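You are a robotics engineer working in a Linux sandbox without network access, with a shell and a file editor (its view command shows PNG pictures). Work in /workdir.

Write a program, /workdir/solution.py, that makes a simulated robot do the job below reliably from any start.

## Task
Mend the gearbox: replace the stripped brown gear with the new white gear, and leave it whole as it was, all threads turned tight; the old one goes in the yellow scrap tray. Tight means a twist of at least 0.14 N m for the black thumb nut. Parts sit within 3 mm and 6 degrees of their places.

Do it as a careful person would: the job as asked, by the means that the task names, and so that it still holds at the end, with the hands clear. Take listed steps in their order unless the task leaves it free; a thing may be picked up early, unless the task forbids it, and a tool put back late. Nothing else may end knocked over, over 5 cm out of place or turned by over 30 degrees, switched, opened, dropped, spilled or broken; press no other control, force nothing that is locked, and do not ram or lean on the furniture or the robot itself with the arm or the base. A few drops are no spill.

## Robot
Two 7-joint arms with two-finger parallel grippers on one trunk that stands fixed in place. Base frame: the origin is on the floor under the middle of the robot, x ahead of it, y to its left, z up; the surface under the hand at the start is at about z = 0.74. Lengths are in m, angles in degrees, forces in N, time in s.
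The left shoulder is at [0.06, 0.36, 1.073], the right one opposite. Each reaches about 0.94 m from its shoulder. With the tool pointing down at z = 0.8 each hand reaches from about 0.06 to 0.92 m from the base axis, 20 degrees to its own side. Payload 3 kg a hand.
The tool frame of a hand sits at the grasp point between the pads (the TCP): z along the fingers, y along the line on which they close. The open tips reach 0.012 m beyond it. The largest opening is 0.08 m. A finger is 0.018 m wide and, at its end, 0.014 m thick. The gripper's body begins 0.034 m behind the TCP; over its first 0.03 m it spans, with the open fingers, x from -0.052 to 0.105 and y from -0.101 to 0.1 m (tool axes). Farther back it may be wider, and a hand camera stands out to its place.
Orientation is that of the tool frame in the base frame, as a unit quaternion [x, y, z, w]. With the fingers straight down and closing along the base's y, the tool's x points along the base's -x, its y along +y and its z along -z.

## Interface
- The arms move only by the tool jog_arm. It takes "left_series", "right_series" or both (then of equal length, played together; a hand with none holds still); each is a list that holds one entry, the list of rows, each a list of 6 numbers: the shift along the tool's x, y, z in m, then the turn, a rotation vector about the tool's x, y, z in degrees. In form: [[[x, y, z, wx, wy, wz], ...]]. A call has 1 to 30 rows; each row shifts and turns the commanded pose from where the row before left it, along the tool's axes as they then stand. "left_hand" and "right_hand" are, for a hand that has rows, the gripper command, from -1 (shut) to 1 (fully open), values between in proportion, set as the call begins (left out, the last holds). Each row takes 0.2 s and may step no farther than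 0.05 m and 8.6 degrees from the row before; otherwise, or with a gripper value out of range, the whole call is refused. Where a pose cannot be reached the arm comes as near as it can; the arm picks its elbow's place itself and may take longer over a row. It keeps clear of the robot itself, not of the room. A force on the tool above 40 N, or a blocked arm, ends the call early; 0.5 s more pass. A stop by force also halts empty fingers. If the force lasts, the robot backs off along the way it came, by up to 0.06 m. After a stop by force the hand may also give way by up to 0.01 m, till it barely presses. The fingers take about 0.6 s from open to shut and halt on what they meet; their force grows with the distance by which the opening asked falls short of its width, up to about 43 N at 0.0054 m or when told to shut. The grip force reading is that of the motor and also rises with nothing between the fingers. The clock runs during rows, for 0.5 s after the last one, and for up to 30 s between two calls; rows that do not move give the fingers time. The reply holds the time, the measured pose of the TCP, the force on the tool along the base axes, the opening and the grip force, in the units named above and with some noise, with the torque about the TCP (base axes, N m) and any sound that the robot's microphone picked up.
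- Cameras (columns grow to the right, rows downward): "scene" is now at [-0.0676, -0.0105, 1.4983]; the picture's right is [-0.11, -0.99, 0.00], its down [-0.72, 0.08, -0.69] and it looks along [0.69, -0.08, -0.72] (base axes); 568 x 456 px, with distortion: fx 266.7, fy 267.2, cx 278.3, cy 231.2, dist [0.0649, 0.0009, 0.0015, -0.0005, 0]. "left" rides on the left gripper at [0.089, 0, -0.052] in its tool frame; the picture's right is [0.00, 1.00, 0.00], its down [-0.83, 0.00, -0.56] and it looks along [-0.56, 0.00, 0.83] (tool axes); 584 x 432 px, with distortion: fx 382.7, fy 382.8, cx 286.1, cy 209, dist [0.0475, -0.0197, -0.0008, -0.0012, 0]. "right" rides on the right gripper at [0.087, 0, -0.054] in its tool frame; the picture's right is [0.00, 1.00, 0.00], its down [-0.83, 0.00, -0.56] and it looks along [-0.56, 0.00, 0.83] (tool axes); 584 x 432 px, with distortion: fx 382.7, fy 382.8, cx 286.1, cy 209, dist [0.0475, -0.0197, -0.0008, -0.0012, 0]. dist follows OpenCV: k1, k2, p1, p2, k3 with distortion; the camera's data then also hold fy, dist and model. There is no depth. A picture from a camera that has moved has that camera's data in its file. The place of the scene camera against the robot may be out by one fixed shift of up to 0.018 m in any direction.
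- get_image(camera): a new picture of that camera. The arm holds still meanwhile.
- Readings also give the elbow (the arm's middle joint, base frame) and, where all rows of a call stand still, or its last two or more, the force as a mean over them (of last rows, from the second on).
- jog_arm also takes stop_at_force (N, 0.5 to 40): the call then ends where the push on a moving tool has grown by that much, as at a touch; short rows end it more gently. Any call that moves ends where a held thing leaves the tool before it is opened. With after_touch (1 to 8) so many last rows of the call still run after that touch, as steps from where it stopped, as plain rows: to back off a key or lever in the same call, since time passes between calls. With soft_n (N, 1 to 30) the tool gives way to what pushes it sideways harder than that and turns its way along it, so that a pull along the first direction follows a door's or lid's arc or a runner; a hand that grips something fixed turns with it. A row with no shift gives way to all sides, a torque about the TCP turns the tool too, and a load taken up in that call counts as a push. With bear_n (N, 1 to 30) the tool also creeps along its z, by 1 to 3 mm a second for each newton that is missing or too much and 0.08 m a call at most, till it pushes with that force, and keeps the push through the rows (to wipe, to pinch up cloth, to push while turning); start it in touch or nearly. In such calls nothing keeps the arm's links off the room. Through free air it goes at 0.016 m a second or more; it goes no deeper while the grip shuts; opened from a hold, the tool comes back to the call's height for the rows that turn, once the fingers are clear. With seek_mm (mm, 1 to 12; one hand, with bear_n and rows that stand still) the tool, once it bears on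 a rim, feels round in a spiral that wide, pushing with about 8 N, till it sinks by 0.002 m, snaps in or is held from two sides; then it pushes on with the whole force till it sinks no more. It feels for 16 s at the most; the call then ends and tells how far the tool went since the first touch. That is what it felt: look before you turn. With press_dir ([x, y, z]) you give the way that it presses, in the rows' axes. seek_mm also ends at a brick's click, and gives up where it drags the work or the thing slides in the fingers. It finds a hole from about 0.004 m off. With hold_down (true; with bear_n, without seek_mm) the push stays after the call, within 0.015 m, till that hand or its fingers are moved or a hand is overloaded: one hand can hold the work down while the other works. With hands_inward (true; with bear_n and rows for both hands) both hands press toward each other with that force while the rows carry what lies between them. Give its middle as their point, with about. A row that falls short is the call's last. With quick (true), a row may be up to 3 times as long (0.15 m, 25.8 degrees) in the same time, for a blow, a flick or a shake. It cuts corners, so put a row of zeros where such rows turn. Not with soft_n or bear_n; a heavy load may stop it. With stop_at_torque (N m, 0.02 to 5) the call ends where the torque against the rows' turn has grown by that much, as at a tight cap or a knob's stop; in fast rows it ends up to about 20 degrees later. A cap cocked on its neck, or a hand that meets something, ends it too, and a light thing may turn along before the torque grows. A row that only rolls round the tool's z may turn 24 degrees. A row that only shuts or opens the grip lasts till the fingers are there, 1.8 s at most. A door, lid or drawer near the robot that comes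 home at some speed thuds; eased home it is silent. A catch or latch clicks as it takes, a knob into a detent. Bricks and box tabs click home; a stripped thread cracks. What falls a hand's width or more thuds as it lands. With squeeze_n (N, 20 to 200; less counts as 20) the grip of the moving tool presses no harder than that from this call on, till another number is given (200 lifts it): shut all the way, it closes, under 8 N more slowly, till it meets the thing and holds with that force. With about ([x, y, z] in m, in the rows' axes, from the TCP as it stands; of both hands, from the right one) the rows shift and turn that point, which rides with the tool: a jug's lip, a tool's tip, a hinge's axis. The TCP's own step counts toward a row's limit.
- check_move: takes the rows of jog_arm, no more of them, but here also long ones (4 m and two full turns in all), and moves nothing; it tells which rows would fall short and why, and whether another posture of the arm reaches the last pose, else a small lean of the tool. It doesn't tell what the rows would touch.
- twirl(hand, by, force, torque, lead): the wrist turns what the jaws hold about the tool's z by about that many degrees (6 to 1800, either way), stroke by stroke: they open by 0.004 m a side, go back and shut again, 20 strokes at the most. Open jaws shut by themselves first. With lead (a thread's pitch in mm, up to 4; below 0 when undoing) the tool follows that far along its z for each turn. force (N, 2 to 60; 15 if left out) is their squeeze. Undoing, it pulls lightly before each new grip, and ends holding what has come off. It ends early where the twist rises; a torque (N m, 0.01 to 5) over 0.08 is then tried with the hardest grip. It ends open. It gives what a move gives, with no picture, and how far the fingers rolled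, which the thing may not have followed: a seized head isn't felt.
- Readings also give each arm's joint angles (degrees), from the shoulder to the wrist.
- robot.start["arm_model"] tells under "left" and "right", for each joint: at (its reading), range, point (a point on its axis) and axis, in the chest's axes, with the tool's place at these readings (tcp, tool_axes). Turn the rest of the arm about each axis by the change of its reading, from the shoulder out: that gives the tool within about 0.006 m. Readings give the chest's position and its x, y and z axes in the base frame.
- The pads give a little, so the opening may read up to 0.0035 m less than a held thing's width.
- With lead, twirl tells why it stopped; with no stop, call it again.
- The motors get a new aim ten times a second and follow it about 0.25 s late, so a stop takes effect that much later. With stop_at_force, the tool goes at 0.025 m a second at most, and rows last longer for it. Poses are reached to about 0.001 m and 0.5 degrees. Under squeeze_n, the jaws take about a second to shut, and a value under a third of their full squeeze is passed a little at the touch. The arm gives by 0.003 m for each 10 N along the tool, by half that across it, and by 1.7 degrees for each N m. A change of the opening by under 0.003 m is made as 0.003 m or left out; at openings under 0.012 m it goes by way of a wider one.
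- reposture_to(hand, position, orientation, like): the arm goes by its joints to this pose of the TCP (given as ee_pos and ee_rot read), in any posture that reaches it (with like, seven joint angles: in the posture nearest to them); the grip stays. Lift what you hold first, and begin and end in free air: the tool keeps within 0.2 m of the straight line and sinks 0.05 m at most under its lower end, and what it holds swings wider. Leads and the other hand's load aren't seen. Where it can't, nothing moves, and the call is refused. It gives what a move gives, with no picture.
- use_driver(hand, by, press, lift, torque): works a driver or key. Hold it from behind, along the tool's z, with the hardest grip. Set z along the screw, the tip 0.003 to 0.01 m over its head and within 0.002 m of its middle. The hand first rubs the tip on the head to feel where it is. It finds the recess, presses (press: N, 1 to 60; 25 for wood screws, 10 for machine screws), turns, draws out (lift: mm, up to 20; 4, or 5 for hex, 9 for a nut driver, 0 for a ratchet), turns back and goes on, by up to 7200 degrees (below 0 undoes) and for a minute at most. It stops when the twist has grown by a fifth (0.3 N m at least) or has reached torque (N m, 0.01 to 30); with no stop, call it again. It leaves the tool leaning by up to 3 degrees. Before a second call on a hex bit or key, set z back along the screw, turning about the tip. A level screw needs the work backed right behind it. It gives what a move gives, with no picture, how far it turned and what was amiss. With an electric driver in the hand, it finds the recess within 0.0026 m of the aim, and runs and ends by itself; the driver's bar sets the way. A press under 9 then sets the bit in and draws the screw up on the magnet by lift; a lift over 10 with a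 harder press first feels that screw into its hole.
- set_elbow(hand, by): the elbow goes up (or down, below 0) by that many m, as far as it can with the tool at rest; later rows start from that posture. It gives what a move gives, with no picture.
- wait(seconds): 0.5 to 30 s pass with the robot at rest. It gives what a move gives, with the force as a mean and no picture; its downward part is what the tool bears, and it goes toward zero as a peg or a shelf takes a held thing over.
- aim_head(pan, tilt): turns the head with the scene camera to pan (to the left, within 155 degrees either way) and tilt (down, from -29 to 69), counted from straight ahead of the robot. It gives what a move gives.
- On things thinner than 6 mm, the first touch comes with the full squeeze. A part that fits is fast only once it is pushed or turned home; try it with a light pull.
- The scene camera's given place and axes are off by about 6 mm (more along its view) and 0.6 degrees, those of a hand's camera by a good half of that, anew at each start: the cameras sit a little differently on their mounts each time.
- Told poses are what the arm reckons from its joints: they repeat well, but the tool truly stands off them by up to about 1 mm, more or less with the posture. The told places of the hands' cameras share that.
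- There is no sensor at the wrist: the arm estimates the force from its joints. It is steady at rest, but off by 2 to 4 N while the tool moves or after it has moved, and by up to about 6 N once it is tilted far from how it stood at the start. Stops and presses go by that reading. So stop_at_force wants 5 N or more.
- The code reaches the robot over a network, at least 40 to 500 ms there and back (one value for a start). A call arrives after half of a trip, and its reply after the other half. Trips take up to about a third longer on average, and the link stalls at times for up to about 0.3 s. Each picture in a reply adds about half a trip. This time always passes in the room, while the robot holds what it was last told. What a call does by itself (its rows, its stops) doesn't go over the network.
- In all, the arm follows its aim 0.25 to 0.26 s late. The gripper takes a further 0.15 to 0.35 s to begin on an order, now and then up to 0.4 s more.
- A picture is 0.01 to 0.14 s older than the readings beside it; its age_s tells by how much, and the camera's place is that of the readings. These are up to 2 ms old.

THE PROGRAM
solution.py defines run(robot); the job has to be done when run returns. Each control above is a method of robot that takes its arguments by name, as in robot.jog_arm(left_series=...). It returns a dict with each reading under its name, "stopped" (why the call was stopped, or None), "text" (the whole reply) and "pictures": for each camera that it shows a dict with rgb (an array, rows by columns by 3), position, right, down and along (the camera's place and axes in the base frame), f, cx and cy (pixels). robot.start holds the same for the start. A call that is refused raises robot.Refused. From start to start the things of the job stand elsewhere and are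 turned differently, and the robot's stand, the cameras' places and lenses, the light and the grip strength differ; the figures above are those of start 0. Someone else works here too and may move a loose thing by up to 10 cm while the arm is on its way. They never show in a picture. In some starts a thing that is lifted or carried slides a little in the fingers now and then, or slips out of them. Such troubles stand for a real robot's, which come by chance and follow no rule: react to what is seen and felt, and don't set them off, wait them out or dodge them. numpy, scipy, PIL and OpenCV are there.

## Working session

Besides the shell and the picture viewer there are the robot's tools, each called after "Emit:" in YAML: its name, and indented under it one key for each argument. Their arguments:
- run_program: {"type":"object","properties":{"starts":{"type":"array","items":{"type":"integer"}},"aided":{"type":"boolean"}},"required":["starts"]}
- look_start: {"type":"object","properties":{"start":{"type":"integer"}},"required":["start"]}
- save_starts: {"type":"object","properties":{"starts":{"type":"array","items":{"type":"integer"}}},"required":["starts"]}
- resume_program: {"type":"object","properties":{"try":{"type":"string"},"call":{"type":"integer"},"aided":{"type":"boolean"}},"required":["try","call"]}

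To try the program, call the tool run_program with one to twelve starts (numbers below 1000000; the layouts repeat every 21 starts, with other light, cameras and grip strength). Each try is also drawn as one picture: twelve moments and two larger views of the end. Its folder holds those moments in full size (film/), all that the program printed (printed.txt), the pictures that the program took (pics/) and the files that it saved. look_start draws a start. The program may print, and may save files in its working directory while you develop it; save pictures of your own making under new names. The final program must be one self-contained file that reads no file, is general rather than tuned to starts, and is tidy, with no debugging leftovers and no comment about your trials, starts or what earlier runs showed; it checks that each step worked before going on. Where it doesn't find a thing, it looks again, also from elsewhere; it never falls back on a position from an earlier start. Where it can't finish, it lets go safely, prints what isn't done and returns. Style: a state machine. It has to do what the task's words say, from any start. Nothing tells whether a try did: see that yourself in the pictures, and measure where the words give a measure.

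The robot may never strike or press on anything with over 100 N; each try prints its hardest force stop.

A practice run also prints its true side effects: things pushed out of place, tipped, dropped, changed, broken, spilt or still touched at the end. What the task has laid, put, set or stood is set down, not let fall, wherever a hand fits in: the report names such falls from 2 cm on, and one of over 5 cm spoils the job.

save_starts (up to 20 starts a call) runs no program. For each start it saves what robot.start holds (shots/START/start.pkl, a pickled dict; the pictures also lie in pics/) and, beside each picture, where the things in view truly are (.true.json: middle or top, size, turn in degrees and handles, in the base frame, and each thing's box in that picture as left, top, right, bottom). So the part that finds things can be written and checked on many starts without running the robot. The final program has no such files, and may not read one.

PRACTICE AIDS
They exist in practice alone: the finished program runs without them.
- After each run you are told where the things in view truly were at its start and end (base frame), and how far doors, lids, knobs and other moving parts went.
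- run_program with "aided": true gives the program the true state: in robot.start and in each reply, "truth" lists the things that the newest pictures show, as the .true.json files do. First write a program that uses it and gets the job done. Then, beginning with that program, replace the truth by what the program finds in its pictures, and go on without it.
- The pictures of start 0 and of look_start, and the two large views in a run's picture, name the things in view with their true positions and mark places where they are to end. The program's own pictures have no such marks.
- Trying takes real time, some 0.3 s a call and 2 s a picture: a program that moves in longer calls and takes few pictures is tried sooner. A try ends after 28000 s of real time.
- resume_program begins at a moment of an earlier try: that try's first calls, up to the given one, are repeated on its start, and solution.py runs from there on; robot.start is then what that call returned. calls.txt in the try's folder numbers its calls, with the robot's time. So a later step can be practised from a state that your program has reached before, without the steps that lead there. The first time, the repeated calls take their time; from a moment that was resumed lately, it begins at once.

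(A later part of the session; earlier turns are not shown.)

Emit:
run_program:
  starts: [300,301,302,303,304,305,306,307,308,309,310,311]
  aided: true

```text
start 300: the program ran to its end; ended at 628 s after 142 calls; force stops 0; side effects: none; picture: runs/022_start300/film.png
truly, at the start (base frame, m): new white gear middle [0.557, 0.082, 0.751], turned -173.0 degrees; large green gear middle [0.685, -0.029, 0.766], turned -90.0 degrees; clear gearbox cover middle [0.685, -0.022, 0.788], turned -90.0 degrees; black thumb nut middle [0.685, -0.072, 0.79], turned -90.0 degrees; stripped brown gear middle [0.685, 0.002, 0.765], turned -90.0 degrees; scrap top [0.575, -0.199, 0.744], turned -84.0 degrees; yellow scrap tray middle [0.575, -0.199, 0.751], turned -84.0 degrees; front carton flap middle [0.828, 0.337, 0.825], turned to 25.0 degrees (shut 180.0, open 0.0); green block middle [0.793, 0.196, 0.752], turned -39.0 degrees; parts scale tare button middle [0.824, -0.375, 0.759], slid to -0.0 (shut 0.0, open 0.002); white block middle [0.788, 0.144, 0.752], turned -22.0 degrees; orange block middle [0.793, 0.092, 0.752], turned -5.0 degrees; red block middle [0.835, 0.2, 0.752], turned -90.0 degrees; right carton flap middle [0.902, 0.256, 0.827], turned to 38.0 degrees (shut 180.0, open 0.0); cross screwdriver middle [0.795, -0.16, 0.755], turned -82.0 degrees; yellow block middle [0.84, 0.148, 0.752], turned -73.0 degrees
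truly, at the end (base frame, m): new white gear middle [0.685, 0.002, 0.765], turned -139.0 degrees; large green gear middle [0.685, -0.029, 0.766], turned -105.0 degrees; clear gearbox cover middle [0.685, -0.022, 0.788], turned -90.0 degrees; black thumb nut middle [0.685, -0.072, 0.79], turned 140.0 degrees; stripped brown gear middle [0.575, -0.198, 0.755], turned -117.0 degrees; scrap top [0.575, -0.199, 0.744], turned -84.0 degrees; yellow scrap tray middle [0.575, -0.199, 0.751], turned -84.0 degrees
truly, parts that move: front carton flap turns from 180 (shut) to 0 (open) degrees: 25 at the start, 25 to 25 on the way, 25 at the end; parts scale tare button slides from 0 (shut) to 2 (open) mm: -0 at the start, -0 to -0 on the way, -0 at the end; right carton flap turns from 180 (shut) to 0 (open) degrees: 38 at the start, 38 to 38 on the way, 38 at the end; belt speed dial turns from -120 (shut) to 120 (open) degrees: 0 at the start, 0 to 0 on the way, 0 at the end; belt toggle switch turns from 0 (shut) to 25 (open) degrees: 0 at the start, 0 to 0 on the way, 0 at the end
The gearbox is mended.
t 627.7

start 301: the program ran to its end; ended at 620 s after 144 calls; force stops 0; side effects: none; picture: runs/022_start301/film.png
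truly, at the start (base frame, m): new white gear middle [0.643, 0.11, 0.751], turned -12.0 degrees; large green gear middle [0.685, -0.079, 0.766], turned -90.0 degrees; clear gearbox cover middle [0.685, -0.072, 0.788], turned -90.0 degrees; black thumb nut middle [0.685, -0.122, 0.79], turned -90.0 degrees; stripped brown gear middle [0.685, -0.048, 0.765], turned -90.0 degrees; scrap top [0.577, -0.054, 0.744], turned -157.0 degrees; yellow scrap tray middle [0.577, -0.054, 0.751], turned -157.0 degrees; front carton flap middle [0.828, 0.287, 0.825], turned to 25.0 degrees (shut 180.0, open 0.0); green block middle [0.793, 0.146, 0.752], turned -39.0 degrees; white block middle [0.788, 0.094, 0.752], turned -22.0 degrees; cross screwdriver middle [0.795, -0.21, 0.755], turned -82.0 degrees; orange block middle [0.793, 0.042, 0.752], turned -5.0 degrees; red block middle [0.835, 0.15, 0.752], turned -90.0 degrees; yellow block middle [0.84, 0.098, 0.752], turned -73.0 degrees; parts scale tare button middle [0.824, -0.425, 0.759], slid to -0.0 (shut 0.0, open 0.002); right carton flap middle [0.902, 0.206, 0.827], turned to 38.0 degrees (shut 180.0, open 0.0)
truly, at the end (base frame, m): new white gear middle [0.685, -0.048, 0.765], turned -9.0 degrees; large green gear middle [0.685, -0.079, 0.766], turned -90.0 degrees; clear gearbox cover middle [0.685, -0.072, 0.788], turned -90.0 degrees; black thumb nut middle [0.685, -0.122, 0.79], turned 144.0 degrees; stripped brown gear middle [0.576, -0.054, 0.755], turned -100.0 degrees; scrap top [0.577, -0.054, 0.744], turned -157.0 degrees
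truly, parts that move: front carton flap turns from 180 (shut) to 0 (open) degrees: 25 at the start, 25 to 25 on the way, 25 at the end; parts scale tare button slides from 0 (shut) to 2 (open) mm: -0 at the start, -0 to -0 on the way, -0 at the end; right carton flap turns from 180 (shut) to 0 (open) degrees: 38 at the start, 38 to 38 on the way, 38 at the end; belt speed dial turns from -120 (shut) to 120 (open) degrees: 0 at the start, 0 to 0 on the way, 0 at the end; belt toggle switch turns from 0 (shut) to 25 (open) degrees: 0 at the start, 0 to 0 on the way, 0 at the end
The gearbox is mended.
t 619.4

start 302: the program ran to its end; ended at 641 s after 143 calls; force stops 0; side effects: none; picture: runs/022_start302/film.png
truly, at the start (base frame, m): new white gear middle [0.604, 0.192, 0.751], turned 132.0 degrees; large green gear middle [0.685, 0.021, 0.766], turned -90.0 degrees; clear gearbox cover middle [0.685, 0.028, 0.788], turned -90.0 degrees; black thumb nut middle [0.685, -0.022, 0.79], turned -90.0 degrees; stripped brown gear middle [0.685, 0.052, 0.765], turned -90.0 degrees; scrap top [0.683, -0.157, 0.744], turned 174.0 degrees; white block middle [0.788, 0.194, 0.752], turned -22.0 degrees; green block middle [0.793, 0.246, 0.752], turned -39.0 degrees; front carton flap middle [0.828, 0.387, 0.825], turned to 25.0 degrees (shut 180.0, open 0.0); orange block middle [0.793, 0.142, 0.752], turned -5.0 degrees; right carton flap middle [0.902, 0.306, 0.827], turned to 38.0 degrees (shut 180.0, open 0.0); red block middle [0.835, 0.25, 0.752], turned -90.0 degrees; yellow block middle [0.84, 0.198, 0.752], turned -73.0 degrees; blue block middle [0.835, 0.146, 0.752], turned -56.0 degrees; yellow scrap tray middle [0.683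, -0.157, 0.751], turned 174.0 degrees; belt toggle switch middle [0.945, 0.125, 0.792], turned to 0.0 degrees (shut 0.0, open 25.0)
truly, at the end (base frame, m): new white gear middle [0.685, 0.052, 0.765], turned 147.0 degrees; large green gear middle [0.685, 0.021, 0.766], turned -60.0 degrees; clear gearbox cover middle [0.685, 0.029, 0.788], turned -90.0 degrees; stripped brown gear middle [0.683, -0.156, 0.755], turned -112.0 degrees; scrap top [0.683, -0.157, 0.744], turned 174.0 degrees
truly, parts that move: front carton flap turns from 180 (shut) to 0 (open) degrees: 25 at the start, 25 to 25 on the way, 25 at the end; right carton flap turns from 180 (shut) to 0 (open) degrees: 38 at the start, 38 to 38 on the way, 38 at the end; belt toggle switch turns from 0 (shut) to 25 (open) degrees: 0 at the start, 0 to 0 on the way, 0 at the end; belt speed dial turns from -120 (shut) to 120 (open) degrees: 0 at the start, 0 to 0 on the way, 0 at the end
The gearbox is mended.
t 640.8

start 303: the program ran to its end; ended at 643 s after 144 calls; force stops 0; side effects: none; picture: runs/022_start303/film.png
truly, at the start (base frame, m): new white gear middle [0.67, 0.067, 0.751], turned 10.0 degrees; large green gear middle [0.735, -0.079, 0.766], turned -90.0 degrees; clear gearbox cover middle [0.735, -0.072, 0.788], turned -90.0 degrees; black thumb nut middle [0.735, -0.122, 0.79], turned -90.0 degrees; stripped brown gear middle [0.735, -0.048, 0.765], turned -90.0 degrees; scrap top [0.655, -0.306, 0.744], turned -64.0 degrees; yellow scrap tray middle [0.655, -0.306, 0.751], turned -64.0 degrees; front carton flap middle [0.878, 0.287, 0.825], turned to 25.0 degrees (shut 180.0, open 0.0); green block middle [0.843, 0.146, 0.752],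 turned -39.0 degrees; white block middle [0.838, 0.094, 0.752], turned -22.0 degrees; red block middle [0.885, 0.15, 0.752], turned -90.0 degrees; right carton flap middle [0.952, 0.206, 0.827], turned to 38.0 degrees (shut 180.0, open 0.0); orange block middle [0.843, 0.042, 0.752], turned -5.0 degrees; yellow block middle [0.89, 0.098, 0.752], turned -73.0 degrees; blue block middle [0.885, 0.046, 0.752], turned -56.0 degrees; sixth signal lead middle [0.892, 0.377, 0.75]
truly, at the end (base frame, m): new white gear middle [0.735, -0.048, 0.765], turned 24.0 degrees; large green gear middle [0.735, -0.079, 0.766], turned -135.0 degrees; clear gearbox cover middle [0.735, -0.072, 0.788], turned -90.0 degrees; black thumb nut middle [0.735, -0.122, 0.79], turned 121.0 degrees; stripped brown gear middle [0.654, -0.307, 0.755], turned -154.0 degrees; scrap top [0.655, -0.306, 0.744], turned -64.0 degrees; yellow scrap tray middle [0.655, -0.306, 0.751], turned -64.0 degrees
truly, parts that move: front carton flap turns from 180 (shut) to 0 (open) degrees: 25 at the start, 25 to 25 on the way, 25 at the end; right carton flap turns from 180 (shut) to 0 (open) degrees: 38 at the start, 38 to 38 on the way, 38 at the end; belt speed dial turns from -120 (shut) to 120 (open) degrees: 0 at the start, 0 to 0 on the way, 0 at the end; belt toggle switch turns from 0 (shut) to 25 (open) degrees: 0 at the start, 0 to 0 on the way, 0 at the end; parts scale tare button slides from 0 (shut) to 2 (open) mm: -0 at the start, -0 to -0 on the way, -0 at the end
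The gearbox is mended.
t 642.7

start 304: the program ran to its end; ended at 583 s after 145 calls; force stops 0; side effects: none; picture: runs/022_start304/film.png
truly, at the start (base frame, m): new white gear middle [0.592, 0.201, 0.751], turned -4.0 degrees; large green gear middle [0.735, 0.071, 0.766], turned -90.0 degrees; clear gearbox cover middle [0.735, 0.078, 0.788], turned -90.0 degrees; black thumb nut middle [0.735, 0.028, 0.79], turned -90.0 degrees; stripped brown gear middle [0.735, 0.102, 0.765], turned -90.0 degrees; scrap top [0.71, -0.081, 0.744], turned -123.0 degrees; yellow scrap tray middle [0.71, -0.081, 0.751], turned -123.0 degrees; cross screwdriver middle [0.845, -0.06, 0.755], turned -82.0 degrees
truly, at the end (base frame, m): new white gear middle [0.735, 0.102, 0.765], turned 74.0 degrees; large green gear middle [0.735, 0.071, 0.766], turned -105.0 degrees; clear gearbox cover middle [0.735, 0.078, 0.788], turned -90.0 degrees; black thumb nut middle [0.735, 0.028, 0.79], turned 45.0 degrees; stripped brown gear middle [0.709, -0.083, 0.755], turned -17.0 degrees; scrap top [0.71, -0.081, 0.744], turned -123.0 degrees
truly, parts that move: belt speed dial turns from -120 (shut) to 120 (open) degrees: 0 at the start, 0 to 0 on the way, 0 at the end; belt toggle switch turns from 0 (shut) to 25 (open) degrees: 0 at the start, 0 to 0 on the way, 0 at the end; right carton flap turns from 180 (shut) to 0 (open) degrees: 38 at the start, 38 to 38 on the way, 38 at the end; front carton flap turns from 180 (shut) to 0 (open) degrees: 25 at the start, 25 to 25 on the way, 25 at the end
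The gearbox is mended.
t 582.6

start 305: the program ran to its end; ended at 634 s after 145 calls; force stops 0; side effects: none; picture: runs/022_start305/film.png
truly, at the start (base frame, m): new white gear middle [0.63, 0.034, 0.751], turned 157.0 degrees; large green gear middle [0.735, 0.071, 0.766], turned -90.0 degrees; clear gearbox cover middle [0.735, 0.078, 0.788], turned -90.0 degrees; black thumb nut middle [0.735, 0.028, 0.79], turned -90.0 degrees; stripped brown gear middle [0.735, 0.102, 0.765], turned -90.0 degrees; scrap top [0.631, -0.133, 0.744], turned -95.0 degrees; yellow scrap tray middle [0.631, -0.133, 0.751], turned -95.0 degrees; white block middle [0.838, 0.244, 0.752], turned -22.0 degrees; green block middle [0.843, 0.296, 0.752], turned -39.0 degrees; orange block middle [0.843, 0.192, 0.752], turned -5.0 degrees; front carton flap middle [0.878, 0.437, 0.825], turned to 25.0 degrees (shut 180.0, open 0.0)
truly, at the end (base frame, m): new white gear middle [0.735, 0.102, 0.765], turned -131.0 degrees; large green gear middle [0.735, 0.071, 0.766], turned -105.0 degrees; clear gearbox cover middle [0.735, 0.078, 0.788], turned -90.0 degrees; black thumb nut middle [0.735, 0.028, 0.79], turned 97.0 degrees; stripped brown gear middle [0.631, -0.133, 0.755], turned -37.0 degrees; scrap top [0.631, -0.133, 0.744], turned -95.0 degrees
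truly, parts that move: front carton flap turns from 180 (shut) to 0 (open) degrees: 25 at the start, 25 to 25 on the way, 25 at the end; belt speed dial turns from -120 (shut) to 120 (open) degrees: 0 at the start, 0 to 0 on the way, 0 at the end; belt toggle switch turns from 0 (shut) to 25 (open) degrees: 0 at the start, 0 to 0 on the way, 0 at the end; parts scale tare button slides from 0 (shut) to 2 (open) mm: -0 at the start, -0 to -0 on the way, -0 at the end
The gearbox is mended.
t 634.2

start 306: the program ran to its end; ended at 599 s after 150 calls; force stops 0; side effects: none; picture: runs/022_start306/film.png
truly, at the start (base frame, m): new white gear middle [0.798, 0.16, 0.751], turned -97.0 degrees; large green gear middle [0.785, 0.021, 0.766], turned -90.0 degrees; clear gearbox cover middle [0.785, 0.028, 0.788], turned -90.0 degrees; black thumb nut middle [0.785, -0.022, 0.79], turned -90.0 degrees; stripped brown gear middle [0.785, 0.052, 0.765], turned -90.0 degrees; scrap top [0.733, -0.128, 0.744], turned -60.0 degrees; yellow scrap tray middle [0.733, -0.128, 0.751], turned -60.0 degrees; parts scale tare button middle [0.924, -0.325, 0.759], slid to -0.0 (shut 0.0, open 0.002)
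truly, at the end (base frame, m): new white gear middle [0.785, 0.052, 0.765], turned -42.0 degrees; large green gear middle [0.785, 0.021, 0.766], turned -120.0 degrees; clear gearbox cover middle [0.785, 0.029, 0.788], turned -90.0 degrees; stripped brown gear middle [0.733, -0.129, 0.755], turned -77.0 degrees; scrap top [0.733, -0.128, 0.744], turned -60.0 degrees
truly, parts that move: parts scale tare button slides from 0 (shut) to 2 (open) mm: -0 at the start, -0 to -0 on the way, -0 at the end; belt speed dial turns from -120 (shut) to 120 (open) degrees: 0 at the start, 0 to 0 on the way, 0 at the end; belt toggle switch turns from 0 (shut) to 25 (open) degrees: 0 at the start, 0 to 0 on the way, 0 at the end
The gearbox is mended.
t 598.6

start 307: the program ran to its end; ended at 642 s after 141 calls; force stops 0; side effects: none; picture: runs/022_start307/film.png
truly, at the start (base frame, m): new white gear middle [0.551, 0.067, 0.751], turned 32.0 degrees; large green gear middle [0.685, 0.021, 0.766], turned -90.0 degrees; clear gearbox cover middle [0.685, 0.028, 0.788], turned -90.0 degrees; black thumb nut middle [0.685, -0.022, 0.79], turned -90.0 degrees; stripped brown gear middle [0.685, 0.052, 0.765], turned -90.0 degrees; scrap top [0.661, -0.192, 0.744], turned -74.0 degrees; yellow scrap tray middle [0.661, -0.192, 0.751], turned -74.0 degrees; white block middle [0.788, 0.194, 0.752], turned -22.0 degrees; orange block middle [0.793, 0.142, 0.752], turned -5.0 degrees; green block middle [0.793, 0.246, 0.752], turned -39.0 degrees; front carton flap middle [0.828, 0.387, 0.825], turned to 25.0 degrees (shut 180.0, open 0.0); blue block middle [0.835, 0.146, 0.752], turned -56.0 degrees; yellow block middle [0.84, 0.198, 0.752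], turned -73.0 degrees; red block middle [0.835, 0.25, 0.752], turned -90.0 degrees; right carton flap middle [0.902, 0.306, 0.827], turned to 38.0 degrees (shut 180.0, open 0.0); cross screwdriver middle [0.795, -0.11, 0.755], turned -82.0 degrees
truly, at the end (base frame, m): new white gear middle [0.685, 0.052, 0.765], turned 32.0 degrees; large green gear middle [0.685, 0.021, 0.766], turned -105.0 degrees; clear gearbox cover middle [0.685, 0.028, 0.788], turned -90.0 degrees; black thumb nut middle [0.685, -0.022, 0.79], turned 2.0 degrees; stripped brown gear middle [0.659, -0.192, 0.755], turned -106.0 degrees; scrap top [0.661, -0.192, 0.744], turned -74.0 degrees
truly, parts that move: front carton flap turns from 180 (shut) to 0 (open) degrees: 25 at the start, 25 to 25 on the way, 25 at the end; right carton flap turns from 180 (shut) to 0 (open) degrees: 38 at the start, 38 to 38 on the way, 38 at the end; parts scale tare button slides from 0 (shut) to 2 (open) mm: -0 at the start, -0 to -0 on the way, -0 at the end; belt speed dial turns from -120 (shut) to 120 (open) degrees: 0 at the start, 0 to 0 on the way, 0 at the end; belt toggle switch turns from 0 (shut) to 25 (open) degrees: 0 at the start, 0 to 0 on the way, 0 at the end
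The gearbox is mended.
t 642.2

start 308: the program ran to its end; ended at 583 s after 140 calls; force stops 0; side effects: none; picture: runs/022_start308/film.png
truly, at the start (base frame, m): new white gear middle [0.629, 0.177, 0.751], turned -16.0 degrees; large green gear middle [0.735, -0.029, 0.766], turned -90.0 degrees; clear gearbox cover middle [0.735, -0.022, 0.788], turned -90.0 degrees; black thumb nut middle [0.735, -0.072, 0.79], turned -90.0 degrees; stripped brown gear middle [0.735, 0.002, 0.765], turned -90.0 degrees; scrap top [0.622, -0.039, 0.744], turned 71.0 degrees; front carton flap middle [0.878, 0.337, 0.825], turned to 25.0 degrees (shut 180.0, open 0.0); green block middle [0.843, 0.196, 0.752], turned -39.0 degrees; white block middle [0.838, 0.144, 0.752], turned -22.0 degrees; yellow scrap tray middle [0.622, -0.039, 0.751], turned 71.0 degrees; right carton flap middle [0.952, 0.256, 0.827], turned to 38.0 degrees (shut 180.0, open 0.0); red block middle [0.885, 0.2, 0.752], turned -90.0 degrees; orange block middle [0.843, 0.092, 0.752], turned -5.0 degrees; yellow block middle [0.89, 0.148, 0.752], turned -73.0 degrees; blue block middle [0.885, 0.096, 0.752], turned -56.0 degrees; sixth signal lead middle [0.892, 0.428, 0.75]
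truly, at the end (base frame, m): new white gear middle [0.735, 0.002, 0.765], turned -16.0 degrees; large green gear middle [0.735, -0.029, 0.766], turned -60.0 degrees; clear gearbox cover middle [0.735, -0.021, 0.788], turned -90.0 degrees; black thumb nut middle [0.735, -0.072, 0.79], turned 130.0 degrees; stripped brown gear middle [0.62, -0.04, 0.755], turned -92.0 degrees; scrap top [0.622, -0.039, 0.744], turned 71.0 degrees
truly, parts that move: front carton flap turns from 180 (shut) to 0 (open) degrees: 25 at the start, 25 to 25 on the way, 25 at the end; right carton flap turns from 180 (shut) to 0 (open) degrees: 38 at the start, 38 to 38 on the way, 38 at the end; belt speed dial turns from -120 (shut) to 120 (open) degrees: 0 at the start, 0 to 0 on the way, 0 at the end; belt toggle switch turns from 0 (shut) to 25 (open) degrees: 0 at the start, 0 to 0 on the way, 0 at the end; parts scale tare button slides from 0 (shut) to 2 (open) mm: -0 at the start, -0 to -0 on the way, -0 at the end
The gearbox is mended.
t 582.7

start 309: the program ran to its end; ended at 581 s after 141 calls; force stops 0; side effects: none; picture: runs/022_start309/film.png
truly, at the start (base frame, m): new white gear middle [0.785, 0.364, 0.751], turned 5.0 degrees; large green gear middle [0.785, 0.121, 0.766], turned -90.0 degrees; clear gearbox cover middle [0.785, 0.128, 0.788], turned -90.0 degrees; black thumb nut middle [0.785, 0.078, 0.79], turned -90.0 degrees; stripped brown gear middle [0.785, 0.152, 0.765], turned -90.0 degrees; scrap top [0.664, 0.176, 0.744], turned -21.0 degrees; yellow scrap tray middle [0.664, 0.176, 0.751], turned -21.0 degrees; cross screwdriver middle [0.895, -0.01, 0.755], turned -82.0 degrees; parts scale tare button middle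 [0.924, -0.225, 0.759], slid to -0.0 (shut 0.0, open 0.002); parts scale middle [1.01, -0.17, 0.749], turned -90.0 degrees
truly, at the end (base frame, m): new white gear middle [0.785, 0.152, 0.765], turned -82.0 degrees; large green gear middle [0.785, 0.121, 0.766], turned -120.0 degrees; clear gearbox cover middle [0.785, 0.129, 0.788], turned -90.0 degrees; black thumb nut middle [0.785, 0.078, 0.79], turned -74.0 degrees; stripped brown gear middle [0.663, 0.178, 0.755], turned -21.0 degrees; scrap top [0.664, 0.176, 0.744], turned -21.0 degrees
truly, parts that move: parts scale tare button slides from 0 (shut) to 2 (open) mm: -0 at the start, -0 to -0 on the way, -0 at the end; belt speed dial turns from -120 (shut) to 120 (open) degrees: 0 at the start, 0 to 0 on the way, 0 at the end; belt toggle switch turns from 0 (shut) to 25 (open) degrees: 0 at the start, 0 to 0 on the way, 0 at the end
The gearbox is mended.
t 581.4

start 310: the program ran to its end; ended at 918 s after 406 calls; force stops 0; side effects: none; picture: runs/022_start310/film.png
truly, at the start (base frame, m): new white gear middle [0.747, 0.124, 0.751], turned 160.0 degrees; large green gear middle [0.785, 0.021, 0.766], turned -90.0 degrees; clear gearbox cover middle [0.785, 0.028, 0.788], turned -90.0 degrees; black thumb nut middle [0.785, -0.022, 0.79], turned -90.0 degrees; stripped brown gear middle [0.785, 0.052, 0.765], turned -90.0 degrees; scrap top [0.769, -0.217, 0.744], turned -121.0 degrees; yellow scrap tray middle [0.769, -0.217, 0.751], turned -121.0 degrees; cross screwdriver middle [0.895, -0.11, 0.755], turned -82.0 degrees; parts scale tare button middle [0.924, -0.325, 0.759], slid to -0.0 (shut 0.0, open 0.002)
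truly, at the end (base frame, m): new white gear middle [0.747, 0.176, 0.757], turned 146.0 degrees; large green gear middle [0.751, 0.211, 0.753], turned -90.0 degrees; clear gearbox cover middle [0.679, 0.027, 0.75], turned -90.0 degrees; black thumb nut middle [0.73, -0.1, 0.747], turned 178.0 degrees; stripped brown gear middle [0.767, -0.216, 0.755], turned -121.0 degrees; scrap top [0.77, -0.217, 0.744], turned -121.0 degrees
truly, parts that move: parts scale tare button slides from 0 (shut) to 2 (open) mm: -0 at the start, -0 to -0 on the way, -0 at the end; right carton flap turns from 180 (shut) to 0 (open) degrees: 38 at the start, 38 to 38 on the way, 38 at the end; belt speed dial turns from -120 (shut) to 120 (open) degrees: 0 at the start, 0 to 0 on the way, 0 at the end; belt toggle switch turns from 0 (shut) to 25 (open) degrees: 0 at the start, 0 to 0 on the way, 0 at the end; back carton flap turns from 180 (shut) to 0 (open) degrees: 68 at the start, 68 to 68 on the way, 68 at the end; front carton flap turns from 180 (shut) to 0 (open) degrees: 25 at the start, 25 to 25 on the way, 25 at the end
While trying to lay the thumb nut aside: the nut has slipped out of the fingers.
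While trying to fit the white gear: the white gear has slipped out of the fingers.
While trying to fit the white gear: the white gear is nowhere to be seen.
While trying to fit the white gear: the white gear is nowhere to be seen.
While trying to fit the white gear: the white gear is nowhere to be seen.
While trying to fit the white gear: the white gear is nowhere to be seen.
While trying to fit the white gear: the white gear is nowhere to be seen.
Not done: fit the white gear; fit the green gear; put the cover on; start the thumb nut on its stud; tighten the thumb nut; check the finished work.
t 917.4

start 311: the program ran to its end; ended at 609 s after 139 calls; force stops 0; side effects: none; picture: runs/022_start311/film.png
truly, at the start (base frame, m): new white gear middle [0.656, 0.252, 0.751], turned 50.0 degrees; large green gear middle [0.735, 0.121, 0.766], turned -90.0 degrees; clear gearbox cover middle [0.735, 0.128, 0.788], turned -90.0 degrees; black thumb nut middle [0.735, 0.078, 0.79], turned -90.0 degrees; stripped brown gear middle [0.735, 0.152, 0.765], turned -90.0 degrees; scrap top [0.65, -0.045, 0.744], turned -113.0 degrees; yellow scrap tray middle [0.65, -0.045, 0.751], turned -113.0 degrees; front carton flap middle [0.878, 0.487, 0.825], turned to 25.0 degrees (shut 180.0, open 0.0); green block middle [0.843, 0.346, 0.752], turned -39.0 degrees; white block middle [0.838, 0.294, 0.752], turned -22.0 degrees; orange block middle [0.843, 0.242, 0.752], turned -5.0 degrees; red block middle [0.885, 0.35, 0.752], turned -90.0 degrees
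truly, at the end (base frame, m): new white gear middle [0.735, 0.152, 0.765], turned 98.0 degrees; large green gear middle [0.735, 0.121, 0.766], turned -120.0 degrees; clear gearbox cover middle [0.735, 0.129, 0.788], turned -90.0 degrees; stripped brown gear middle [0.649, -0.044, 0.755], turned -39.0 degrees; scrap top [0.65, -0.045, 0.744], turned -113.0 degrees
truly, parts that move: front carton flap turns from 180 (shut) to 0 (open) degrees: 25 at the start, 25 to 25 on the way, 25 at the end; belt speed dial turns from -120 (shut) to 120 (open) degrees: 0 at the start, 0 to 0 on the way, 0 at the end; belt toggle switch turns from 0 (shut) to 25 (open) degrees: 0 at the start, 0 to 0 on the way, 0 at the end; right carton flap turns from 180 (shut) to 0 (open) degrees: 38 at the start, 38 to 38 on the way, 38 at the end; back carton flap turns from 180 (shut) to 0 (open) degrees: 68 at the start, 68 to 68 on the way, 68 at the end
The gearbox is mended.
t 608.6
```

```bash
cd /workdir && cat mk.sh && wc -l src/*.py && cat src/1_geometry.py src/3_hand.py
```

```text
#!/bin/bash
# mk.sh [dev files...] : build solution.py
cd /workdir && cat src/[0-9]*.py "$@" > solution.py && python -c "import ast;ast.parse(open('solution.py').read())" && wc -l solution.py
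  280 src/1_geometry.py
  310 src/2_vision.py
  120 src/3_hand.py
  231 src/4_bench.py
  460 src/5_job.py
 1401 total
"""Mend the gearbox: swap the stripped brown gear for the new white one and close the box again.

The hand cameras find each part by its colours and then measure it by fitting its outline.
A state machine takes the box apart, scraps the old gear and builds the box up again; every
step looks before it acts and checks its outcome, and a step that fails is begun anew.

Poses are 4 x 4 matrices in the base frame, lengths are in m and angles in degrees.
"""
import re
from collections import Counter, namedtuple
from enum import Enum, auto
from functools import cached_property, lru_cache
from itertools import product

import cv2
import numpy as np
from scipy.spatial import ConvexHull
from scipy.spatial.transform import Rotation

MM = 0.001
TABLE = 0.74


# ---------------------------------------------------------------------------- poses

def shift(x=0.0, y=0.0, z=0.0):
    pose = np.eye(4)
    pose[:3, 3] = x, y, z
    return pose


def turn(x=0.0, y=0.0, z=0.0):
    pose = np.eye(4)
    pose[:3, :3] = cv2.Rodrigues(np.radians([x, y, z]))[0]
    return pose


def nudge(step):
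    """The pose for a small step given as three shifts in mm and three turns in degrees."""
    return shift(*np.multiply(step[:3], MM)) @ turn(*step[3:])


def inverse(pose):
    return np.linalg.inv(pose)


def apply(pose, points):
    return np.asarray(points) @ pose[:3, :3].T + pose[:3, 3]


def raised(pose, height):
    return shift(z=height) @ pose


def rotation_vector(pose):
    return Rotation.from_matrix(pose[:3, :3]).as_rotvec(degrees=True)


def heading(pose):
    """How far the y axis of a pose is turned about the vertical."""
    return np.degrees(np.arctan2(-pose[0, 1], pose[1, 1]))


def tilt(pose):
    return np.degrees(np.arccos(np.clip(pose[2, 2], -1, 1)))


def wrap(angle, period=360.0):
    return (angle + period / 2) % period - period / 2


def apart(first, second):
    """The level distance between two poses."""
    return np.linalg.norm(first[:2, 3] - second[:2, 3])


def distance(first, second):
    return np.linalg.norm(first[:3, 3] - second[:3, 3])


def upright(pose, z):
    return shift(pose[0, 3], pose[1, 3], z) @ turn(z=heading(pose))


# ---------------------------------------------------------------------------- shapes, drawn in mm

def ring(radius, z, count=24, at=(0, 0)):
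    angles = np.arange(count) * 2 * np.pi / count
    return np.c_[at[0] + radius * np.cos(angles), at[1] + radius * np.sin(angles), np.full(count, z)]


def rectangle(x0, x1, y0, y1, z):
    return np.array([[x0, y0, z], [x1, y0, z], [x1, y1, z], [x0, y1, z]], float)


def mesh(xs, ys, z):
    return np.array([[x, y, z] for x, y in product(xs, ys)], float)


def prism(top, bottom):
    return np.vstack([top, np.c_[top[:, :2], np.full(len(top), bottom)]])


def trace(corners, counts=1, closed=True):
    """Points along the sides of a polygon; each row holds a point and the direction there."""
    corners = np.asarray(corners, float)
    sides = list(zip(corners, np.roll(corners, -1, axis=0)))[:None if closed else -1]
    return np.array([np.r_[a + (b - a) * (k + 0.5) / count, (b - a) / np.linalg.norm(b - a)]
                     for (a, b), count in zip(sides, np.resize(counts, len(sides)))
                     for k in range(count)])


def circle(radius, z, count=32, at=(0, 0)):
    return trace(ring(radius / np.cos(np.pi / count), z, count, at))


def toothed(count, tip, root, z, bottom=None):
    """The rim of a gear's upper face; with bottom, also the tips of the teeth on its lower face."""
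    angles = (np.arange(count)[:, None] + [-0.35, -0.18, 0.18, 0.35]).ravel() * 2 * np.pi / count
    radii = np.tile([root, tip, tip, root], count)
    rim = trace(np.c_[radii * np.cos(angles), radii * np.sin(angles), np.full(len(angles), z)])
    return rim if bottom is None else np.vstack([rim, rim[1::4] + [0, 0, bottom - z, 0, 0, 0]])


class Solid:
    """A convex body."""

    def __init__(self, corners):
        self.corners = np.asarray(corners) * MM
        self.planes = np.unique(ConvexHull(self.corners).equations.round(7), axis=0)

    def distance(self, points):
        """About how far the nearest of the points is from the body; below 0 if it is inside."""
        return (points @ self.planes[:, :3].T + self.planes[:, 3]).max(axis=1).min()

    def flattens(self, points, eye):
        """Which of the points lie on edges of the body that are no part of its silhouette."""
        touching = np.abs(points @ self.planes[:, :3].T + self.planes[:, 3]) < 0.01 * MM
        facing = eye @ self.planes[:, :3].T + self.planes[:, 3] > 0
        return ((touching & facing).sum(axis=1) == 2) | ((touching & ~facing).sum(axis=1) == 2)

    def hides(self, points, eye):
        near = points @ self.planes[:, :3].T + self.planes[:, 3] + 0.3 * MM
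        far = eye @ self.planes[:, :3].T + self.planes[:, 3] + 0.3 * MM
        share = near / np.where(near == far, 1e-12, near - far)
        enters = np.where((near > 0) & (far <= 0), share, 0).max(axis=1)
        leaves = np.where((near <= 0) & (far > 0), share, 1).min(axis=1)
        return (enters < leaves) & ~((near > 0) & (far > 0)).any(axis=1)


class Shape:
    """The looks of a thing, about the middle of its foot.

    lines are its sharp edges and rods its round bodies (two ends and a radius), of which the
    flanks show. solids are opaque; panes hide nothing, and only their silhouettes show. patches
    name the colour that level sets of points have (weight above 0) or lack (below 0). It looks
    the same after a turn by period.
    """

    def __init__(self, lines, solids, patches, rods=(), panes=(), period=360.0, is_round=False):
        self.lines = np.vstack(lines) * [MM, MM, MM, 1, 1, 1]
        self.rods = [(np.multiply(a, MM), np.multiply(b, MM), radius * MM) for a, b, radius in rods]
        self.solids, self.panes = [Solid(corners) for corners in solids], [Solid(corners) for corners in panes]
        self.bodies = self.solids + self.panes
        self.corners = np.vstack([body.corners for body in self.bodies])
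        self.patches = [(colour, weight, points * MM) for colour, weight, points in patches]
        self.period, self.is_round = period, is_round

    def outline(self, eye):
        rows = [self.lines]
        for pane in self.panes:
            rows = [rows[0][~pane.flattens(rows[0][:, :3], eye)]]
        for a, b, radius in self.rods:
            length = np.linalg.norm(b - a)
            axis = (b - a) / length
            towards = eye - a - axis * ((eye - a) @ axis)
            lead = radius / np.linalg.norm(towards)
            towards /= np.linalg.norm(towards)
            count = max(3, int(length / (2 * MM)))
            spine = a + (np.arange(count)[:, None] + 0.5) / count * (b - a)
            for side in (-1, 1):
                out = lead * towards + side * np.sqrt(1 - lead ** 2) * np.cross(axis, towards)
                rows.append(np.c_[spine + radius * out, np.tile(axis, (count, 1))])
        return np.vstack(rows)


STUD_Y, SHAFT_Y = -43.0, 31.0


def gearbox_shape():
    """The fixed parts; the origin lies on the table under the green gear's shaft."""
    plate = rectangle(-31.4, 31.4, -60.1, 74.3, 11.7)
    tabs = [rectangle(-10.7, 10.7, y0, y1, 2.9)[[0, 3, 2, 1]] for y0, y1 in ((-60, -76.7), (74.3, 90.7))]
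    posts = [ring(4.57, 38, 6, (25, -21)), ring(5.55, 38, 6, (-21, 65))]
    motor = [[x, 59 + y, 18 + z] for x in (27, 60) for y, z, _ in ring(11.7, 0, 16)]
    return Shape(
        lines=[trace(plate, [20, 40])] + [trace(tab, 8, False) for tab in tabs] + [trace(top, 3) for top in posts],
        rods=[((29, 59, 18), (58, 59, 18), 11.85), ((0, STUD_Y, 39), (0, STUD_Y, 52), 2.95)]
        + [((0, y, 16), (0, y, 39), 2.45) for y in (0, SHAFT_Y)],
        solids=[prism(plate, 0), motor, prism(ring(6, 38, 6, (0, STUD_Y)), 12), prism(ring(2.9, 54, 12, (0, STUD_Y)), 12)]
        + [prism(top, 12) for top in posts] + [prism(tab, 0) for tab in tabs]
        + [prism(ring(2.4, 43, 12, (0, y)), 12) for y in (0, SHAFT_Y)],
        patches=[("red", 1, mesh((42, 48, 54), (54, 59, 64), 27)),
                 ("green", 1, ring(17, 29, 16)),
                 ("black", 0.5, mesh((-9, 0, 9), (13, 18), 59)),
                 ("black", 0.5, ring(7, 57, 8, (0, STUD_Y))),
                 ("wood", -1, mesh((-26, 26), np.arange(-54, 70, 12), 12)),
                 ("wood", 0.5, mesh((-48,), np.arange(-54, 70, 12), 0))])


def green_shape():
    return Shape(
        lines=[toothed(48, 24.9, 22.9, 15, 9), circle(7, 23), circle(7, 0)],
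        rods=[((0, 0, 16), (0, 0, 22), 7)],
        solids=[prism(ring(23.2, 15), 9), prism(ring(7, 23), 0)],
        patches=[("green", 2, ring(16, 15, 16)), ("green", -1, ring(33, 15, 24))],
        period=360 / 48, is_round=True)


def small_gear_shape(colour):
    return Shape(
        lines=[toothed(44, 23.0, 20.9, 6.3, 0), circle(6.5, 22.6), circle(2.57, 22.6, 16)],
        rods=[((0, 0, 17.5), (0, 0, 22), 6.5)],
        solids=[prism(ring(21.2, 6.3), 0), prism(ring(7.8, 16.5), 6), prism(ring(6.5, 22.6), 6)],
        patches=[(colour, 2, ring(18, 6.3, 24)), (colour, -1.5, ring(30, 6.3, 24))],
        period=360 / 44, is_round=True)


def cover_shape():
    """A clear pane with a handle, whose rounded edges are rods round a core."""
    pane = rectangle(-28.1, 28.1, -57.1, 72, 5)
    top, base = (rectangle(-13.6, 13.6, 9.4, 21.1, z) for z in (19.8, 7.0))
    edges = [*zip(top, np.roll(top, 1, axis=0)), *zip(base, np.roll(base, 1, axis=0)), *zip(top, base)]
    handle = [corner + 1.5 * out for corner in (*top, *base) for out in (*np.eye(3), *-np.eye(3))]
    return Shape(
        lines=[trace(pane, [14, 30]), trace(pane * [1, 1, 0], [14, 30])],
        rods=[(a, b, 1.5) for a, b in edges],
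        solids=[handle], panes=[prism(pane, 0)],
        patches=[("black", 2, mesh((-10, -5, 0, 5, 10), (12.5, 18.5), 21)),
                 ("black", -1, mesh((-24, -12, 0, 12, 24), (-8, 39), 5))])


def nut_shape():
    ridges = np.tile([[11.0, 11.0, 1], [10.4, 10.4, 1]], (18, 1))
    return Shape(
        lines=[trace(ring(1, z, 36) * ridges) for z in (5.8, 13.3)] + [circle(3.7, 14, 16), circle(6.7, 0, 24)],
        solids=[prism(ring(10.5, 13.3), 5.8), prism(ring(6.7, 6), 0)],
        patches=[("black", 2, ring(7, 12, 12)), ("black", -1, ring(23, 7, 24))],
        period=360 / 18, is_round=True)


def tray_shape():
    rim, foot = rectangle(-55, 55, -45, 45, 22), rectangle(-53, 53, -43, 43, 0)
    return Shape(
        lines=[trace(rim, [22, 18]), trace(foot, [22, 18])], solids=[], panes=[np.vstack([rim, foot])],
        patches=[("yellow", 2, trace(rectangle(-49, 49, -39, 39, 18), [8, 6])[:, :3]),
                 ("yellow", -1, trace(rectangle(-64, 64, -54, 54, 14), [8, 6])[:, :3])],
        period=180.0)


SHAPES = {"gearbox": gearbox_shape(), "green gear": green_shape(), "brown gear": small_gear_shape("brown"),
          "white gear": small_gear_shape("white"), "cover": cover_shape(), "nut": nut_shape(), "tray": tray_shape()}

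SEATS = {"green gear": shift(z=14 * MM), "brown gear": shift(y=SHAFT_Y * MM, z=14 * MM),
         "white gear": shift(y=SHAFT_Y * MM, z=14 * MM), "cover": shift(z=38 * MM),
         "nut": shift(y=STUD_Y * MM, z=43 * MM)}


def finger_solids(opening):
    """The two fingers in the tool frame."""
    profile = [(-1, 13), (15, 13), (-1, -10), (28, -12), (10, -40), (45, -40)]
    return [Solid([[x, side * (opening / 2 / MM + y), z] for x in (-10, 10) for y, z in profile]) for side in (-1, 1)]


def finger_lines(opening):
    """The sharp edges on the camera's side of the fingertips, in the tool frame."""
    edges = [((9.35, -3), (9.35, 7)), ((14.2, -3), (14.2, 7)), ((1.5, 9.05), (8, 9.05))]
    rows = [trace([[9, side * (opening / 2 / MM + y), z] for y, z in edge], 8, False) for edge in edges for side in (-1, 1)]
    return np.vstack(rows) * [MM, MM, MM, 1, 1, 1]


# ---------------------------------------------------------------------------- the hands

DOWN = turn(y=180)
STILL = [0.0] * 6
FINGER_LENGTH = 12 * MM             # from the TCP to the tips
WRIST_BACK, WRIST_ASIDE = 0.2069, 0.088
ARM_LENGTH = 0.7194                 # from the shoulder to the wrist, with the elbow at its stop
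WRIST_TURN = 110.0                  # how far a hand may head away from the line to its shoulder
FAST, GENTLE, GUARDED, CREEP = 0.045, 0.03, 0.005, 0.002     # m a row


class Setback(Exception):
    """A step has not worked out, and may be begun anew."""


class Hand:
    """One arm with its gripper and its camera."""

    def __init__(self, robot, side):
        self.robot, self.side, self.sign = robot, side, 1 if side == "left" else -1
        self.shoulder = np.add(robot.start["chest position"], robot.start["arm_model"][side]["point"][0])
        self.rest = shift(0.42, 0.46 * self.sign, 1.05) @ DOWN
        self.pose, self.opening, self.wrist = np.eye(4), 0.0, 0.0
        self.read(robot.start)
        self.camera_place = inverse(self.pose) @ told_pose(robot.start["pictures"][side])
        self.mount, self.gearbox = np.eye(4), None   # the camera's error, and the gearbox as this hand reckons it
        self.load, self.hold = None, np.eye(4)      # what it holds, and that thing's pose in the tool frame

    def read(self, reply):
        self.pose = shift(*reply[f"{self.side}_ee_pos"])
        self.pose[:3, :3] = Rotation.from_quat(reply[f"{self.side}_ee_rot"]).as_matrix()
        self.opening = reply[f"{self.side}_width"]
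        self.wrist = reply[f"{self.side}_joint angles"][6]
        return reply

    def has_lost_load(self):
        return self.load is not None and self.opening < PARTS[self.load].width - 4 * MM

    def span(self, pose):
        """The level distance from the shoulder to a pose."""
        return apart(pose, shift(*self.shoulder))

    def bearing(self, pose):
        """The heading of the line from the shoulder to a pose."""
        x, y = pose[:2, 3] - self.shoulder[:2]
        return np.degrees(np.arctan2(y, x))

    def reach_left(self, tool):
        """How much farther the arm could stretch with the tool at that pose."""
        outward = np.r_[tool[:2, 3] - self.shoulder[:2], 0.0]
        outward -= tool[:3, 2] * (outward @ tool[:3, 2])
        wrist = tool[:3, 3] - WRIST_BACK * tool[:3, 2] - WRIST_ASIDE * outward / np.linalg.norm(outward)
        return ARM_LENGTH - np.linalg.norm(wrist - self.shoulder)

    def within_reach(self, tool):
        """The pose, drawn towards the shoulder as far as the arm needs."""
        while self.reach_left(tool) < 0.015 and self.span(tool) > 0.4:
            tool = shift(*apply(turn(z=self.bearing(tool)), [-0.005, 0, 0])) @ tool
        return tool

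    def rows(self, legs):
        """The rows that lead through some legs, each a pose and a pace, turning the way the wrist can."""
        wound = self.bearing(self.pose) + self.sign * self.wrist
        poses, wound = [self.pose], wound + wrap(heading(self.pose) - wound)
        for goal, pace in legs:
            start, final = poses[-1], self.bearing(goal) + wrap(heading(goal) - self.bearing(goal))
            if abs(wrap(final - wound)) < 20:
                final = wound + wrap(final - wound)
            unwound = turn(z=-wound) @ start
            lean = rotation_vector(inverse(unwound) @ turn(z=-final) @ goal)
            way = goal[:3, 3] - start[:3, 3]
            count = int(np.ceil(max(np.linalg.norm(way) / pace, (abs(final - wound) + np.linalg.norm(lean)) / 8.3, 1)))
            for share in np.arange(1, count + 1) / count:
                pose = turn(z=wound + share * (final - wound)) @ unwound @ turn(*share * lean)
                pose[:3, 3] = start[:3, 3] + share * way
                poses.append(pose)
            wound = final
        steps = [inverse(a) @ b for a, b in zip(poses, poses[1:])]
        return [np.r_[step[:3, 3], rotation_vector(step)].tolist() for step in steps]

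    def jog(self, rows, opening=None, **options):
        """Play the rows; return whether all of them were played."""
        if opening is not None:
            options[f"{self.side}_hand"] = float(np.clip(opening / 0.04 - 1, -1, 1))
        for first in range(0, len(rows), 30):
            reply = self.read(self.robot.jog_arm(**{f"{self.side}_series": [rows[first:first + 30]]}, **options))
            if self.has_lost_load():
                raise Setback(f"the {self.load} has slipped out of the fingers")
            if reply["stopped"] or "out of reach" in reply["text"]:
                return False
        return True

    def travel(self, goal, opening=None):
        """Go through free air, first up if the hand is low."""
        pace = GENTLE if self.load else FAST
        for _ in range(3):
            climb = min(goal[2, 3], TABLE + 0.085) - self.pose[2, 3]
            legs = [(raised(self.pose, climb), GENTLE)] if climb > 0.01 else []
            self.jog(self.rows(legs + [(goal, pace)]) + [STILL], opening)
            if distance(self.pose, goal) < 0.01 and abs(wrap(heading(self.pose) - heading(goal))) < 5:
                return
        raise Setback(f"the {self.side} hand does not get where it should")

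    def feel(self, *legs, force=8.0):
        """Move through the legs till the tool meets something."""
        return self.jog(self.rows(legs), stop_at_force=force)

    def set_fingers(self, opening):
        self.jog([STILL] * 3, opening)

    def look(self):
        view = View(self.robot.get_image(camera=self.side)["pictures"][self.side], self)
        self.pose = view.tool
        return view

    def twirl(self, **options):
        """Turn what stands between the fingers; return why that stopped, if it did."""
        return self.read(self.robot.twirl(hand=self.side, **options))["stopped"] or ""
```

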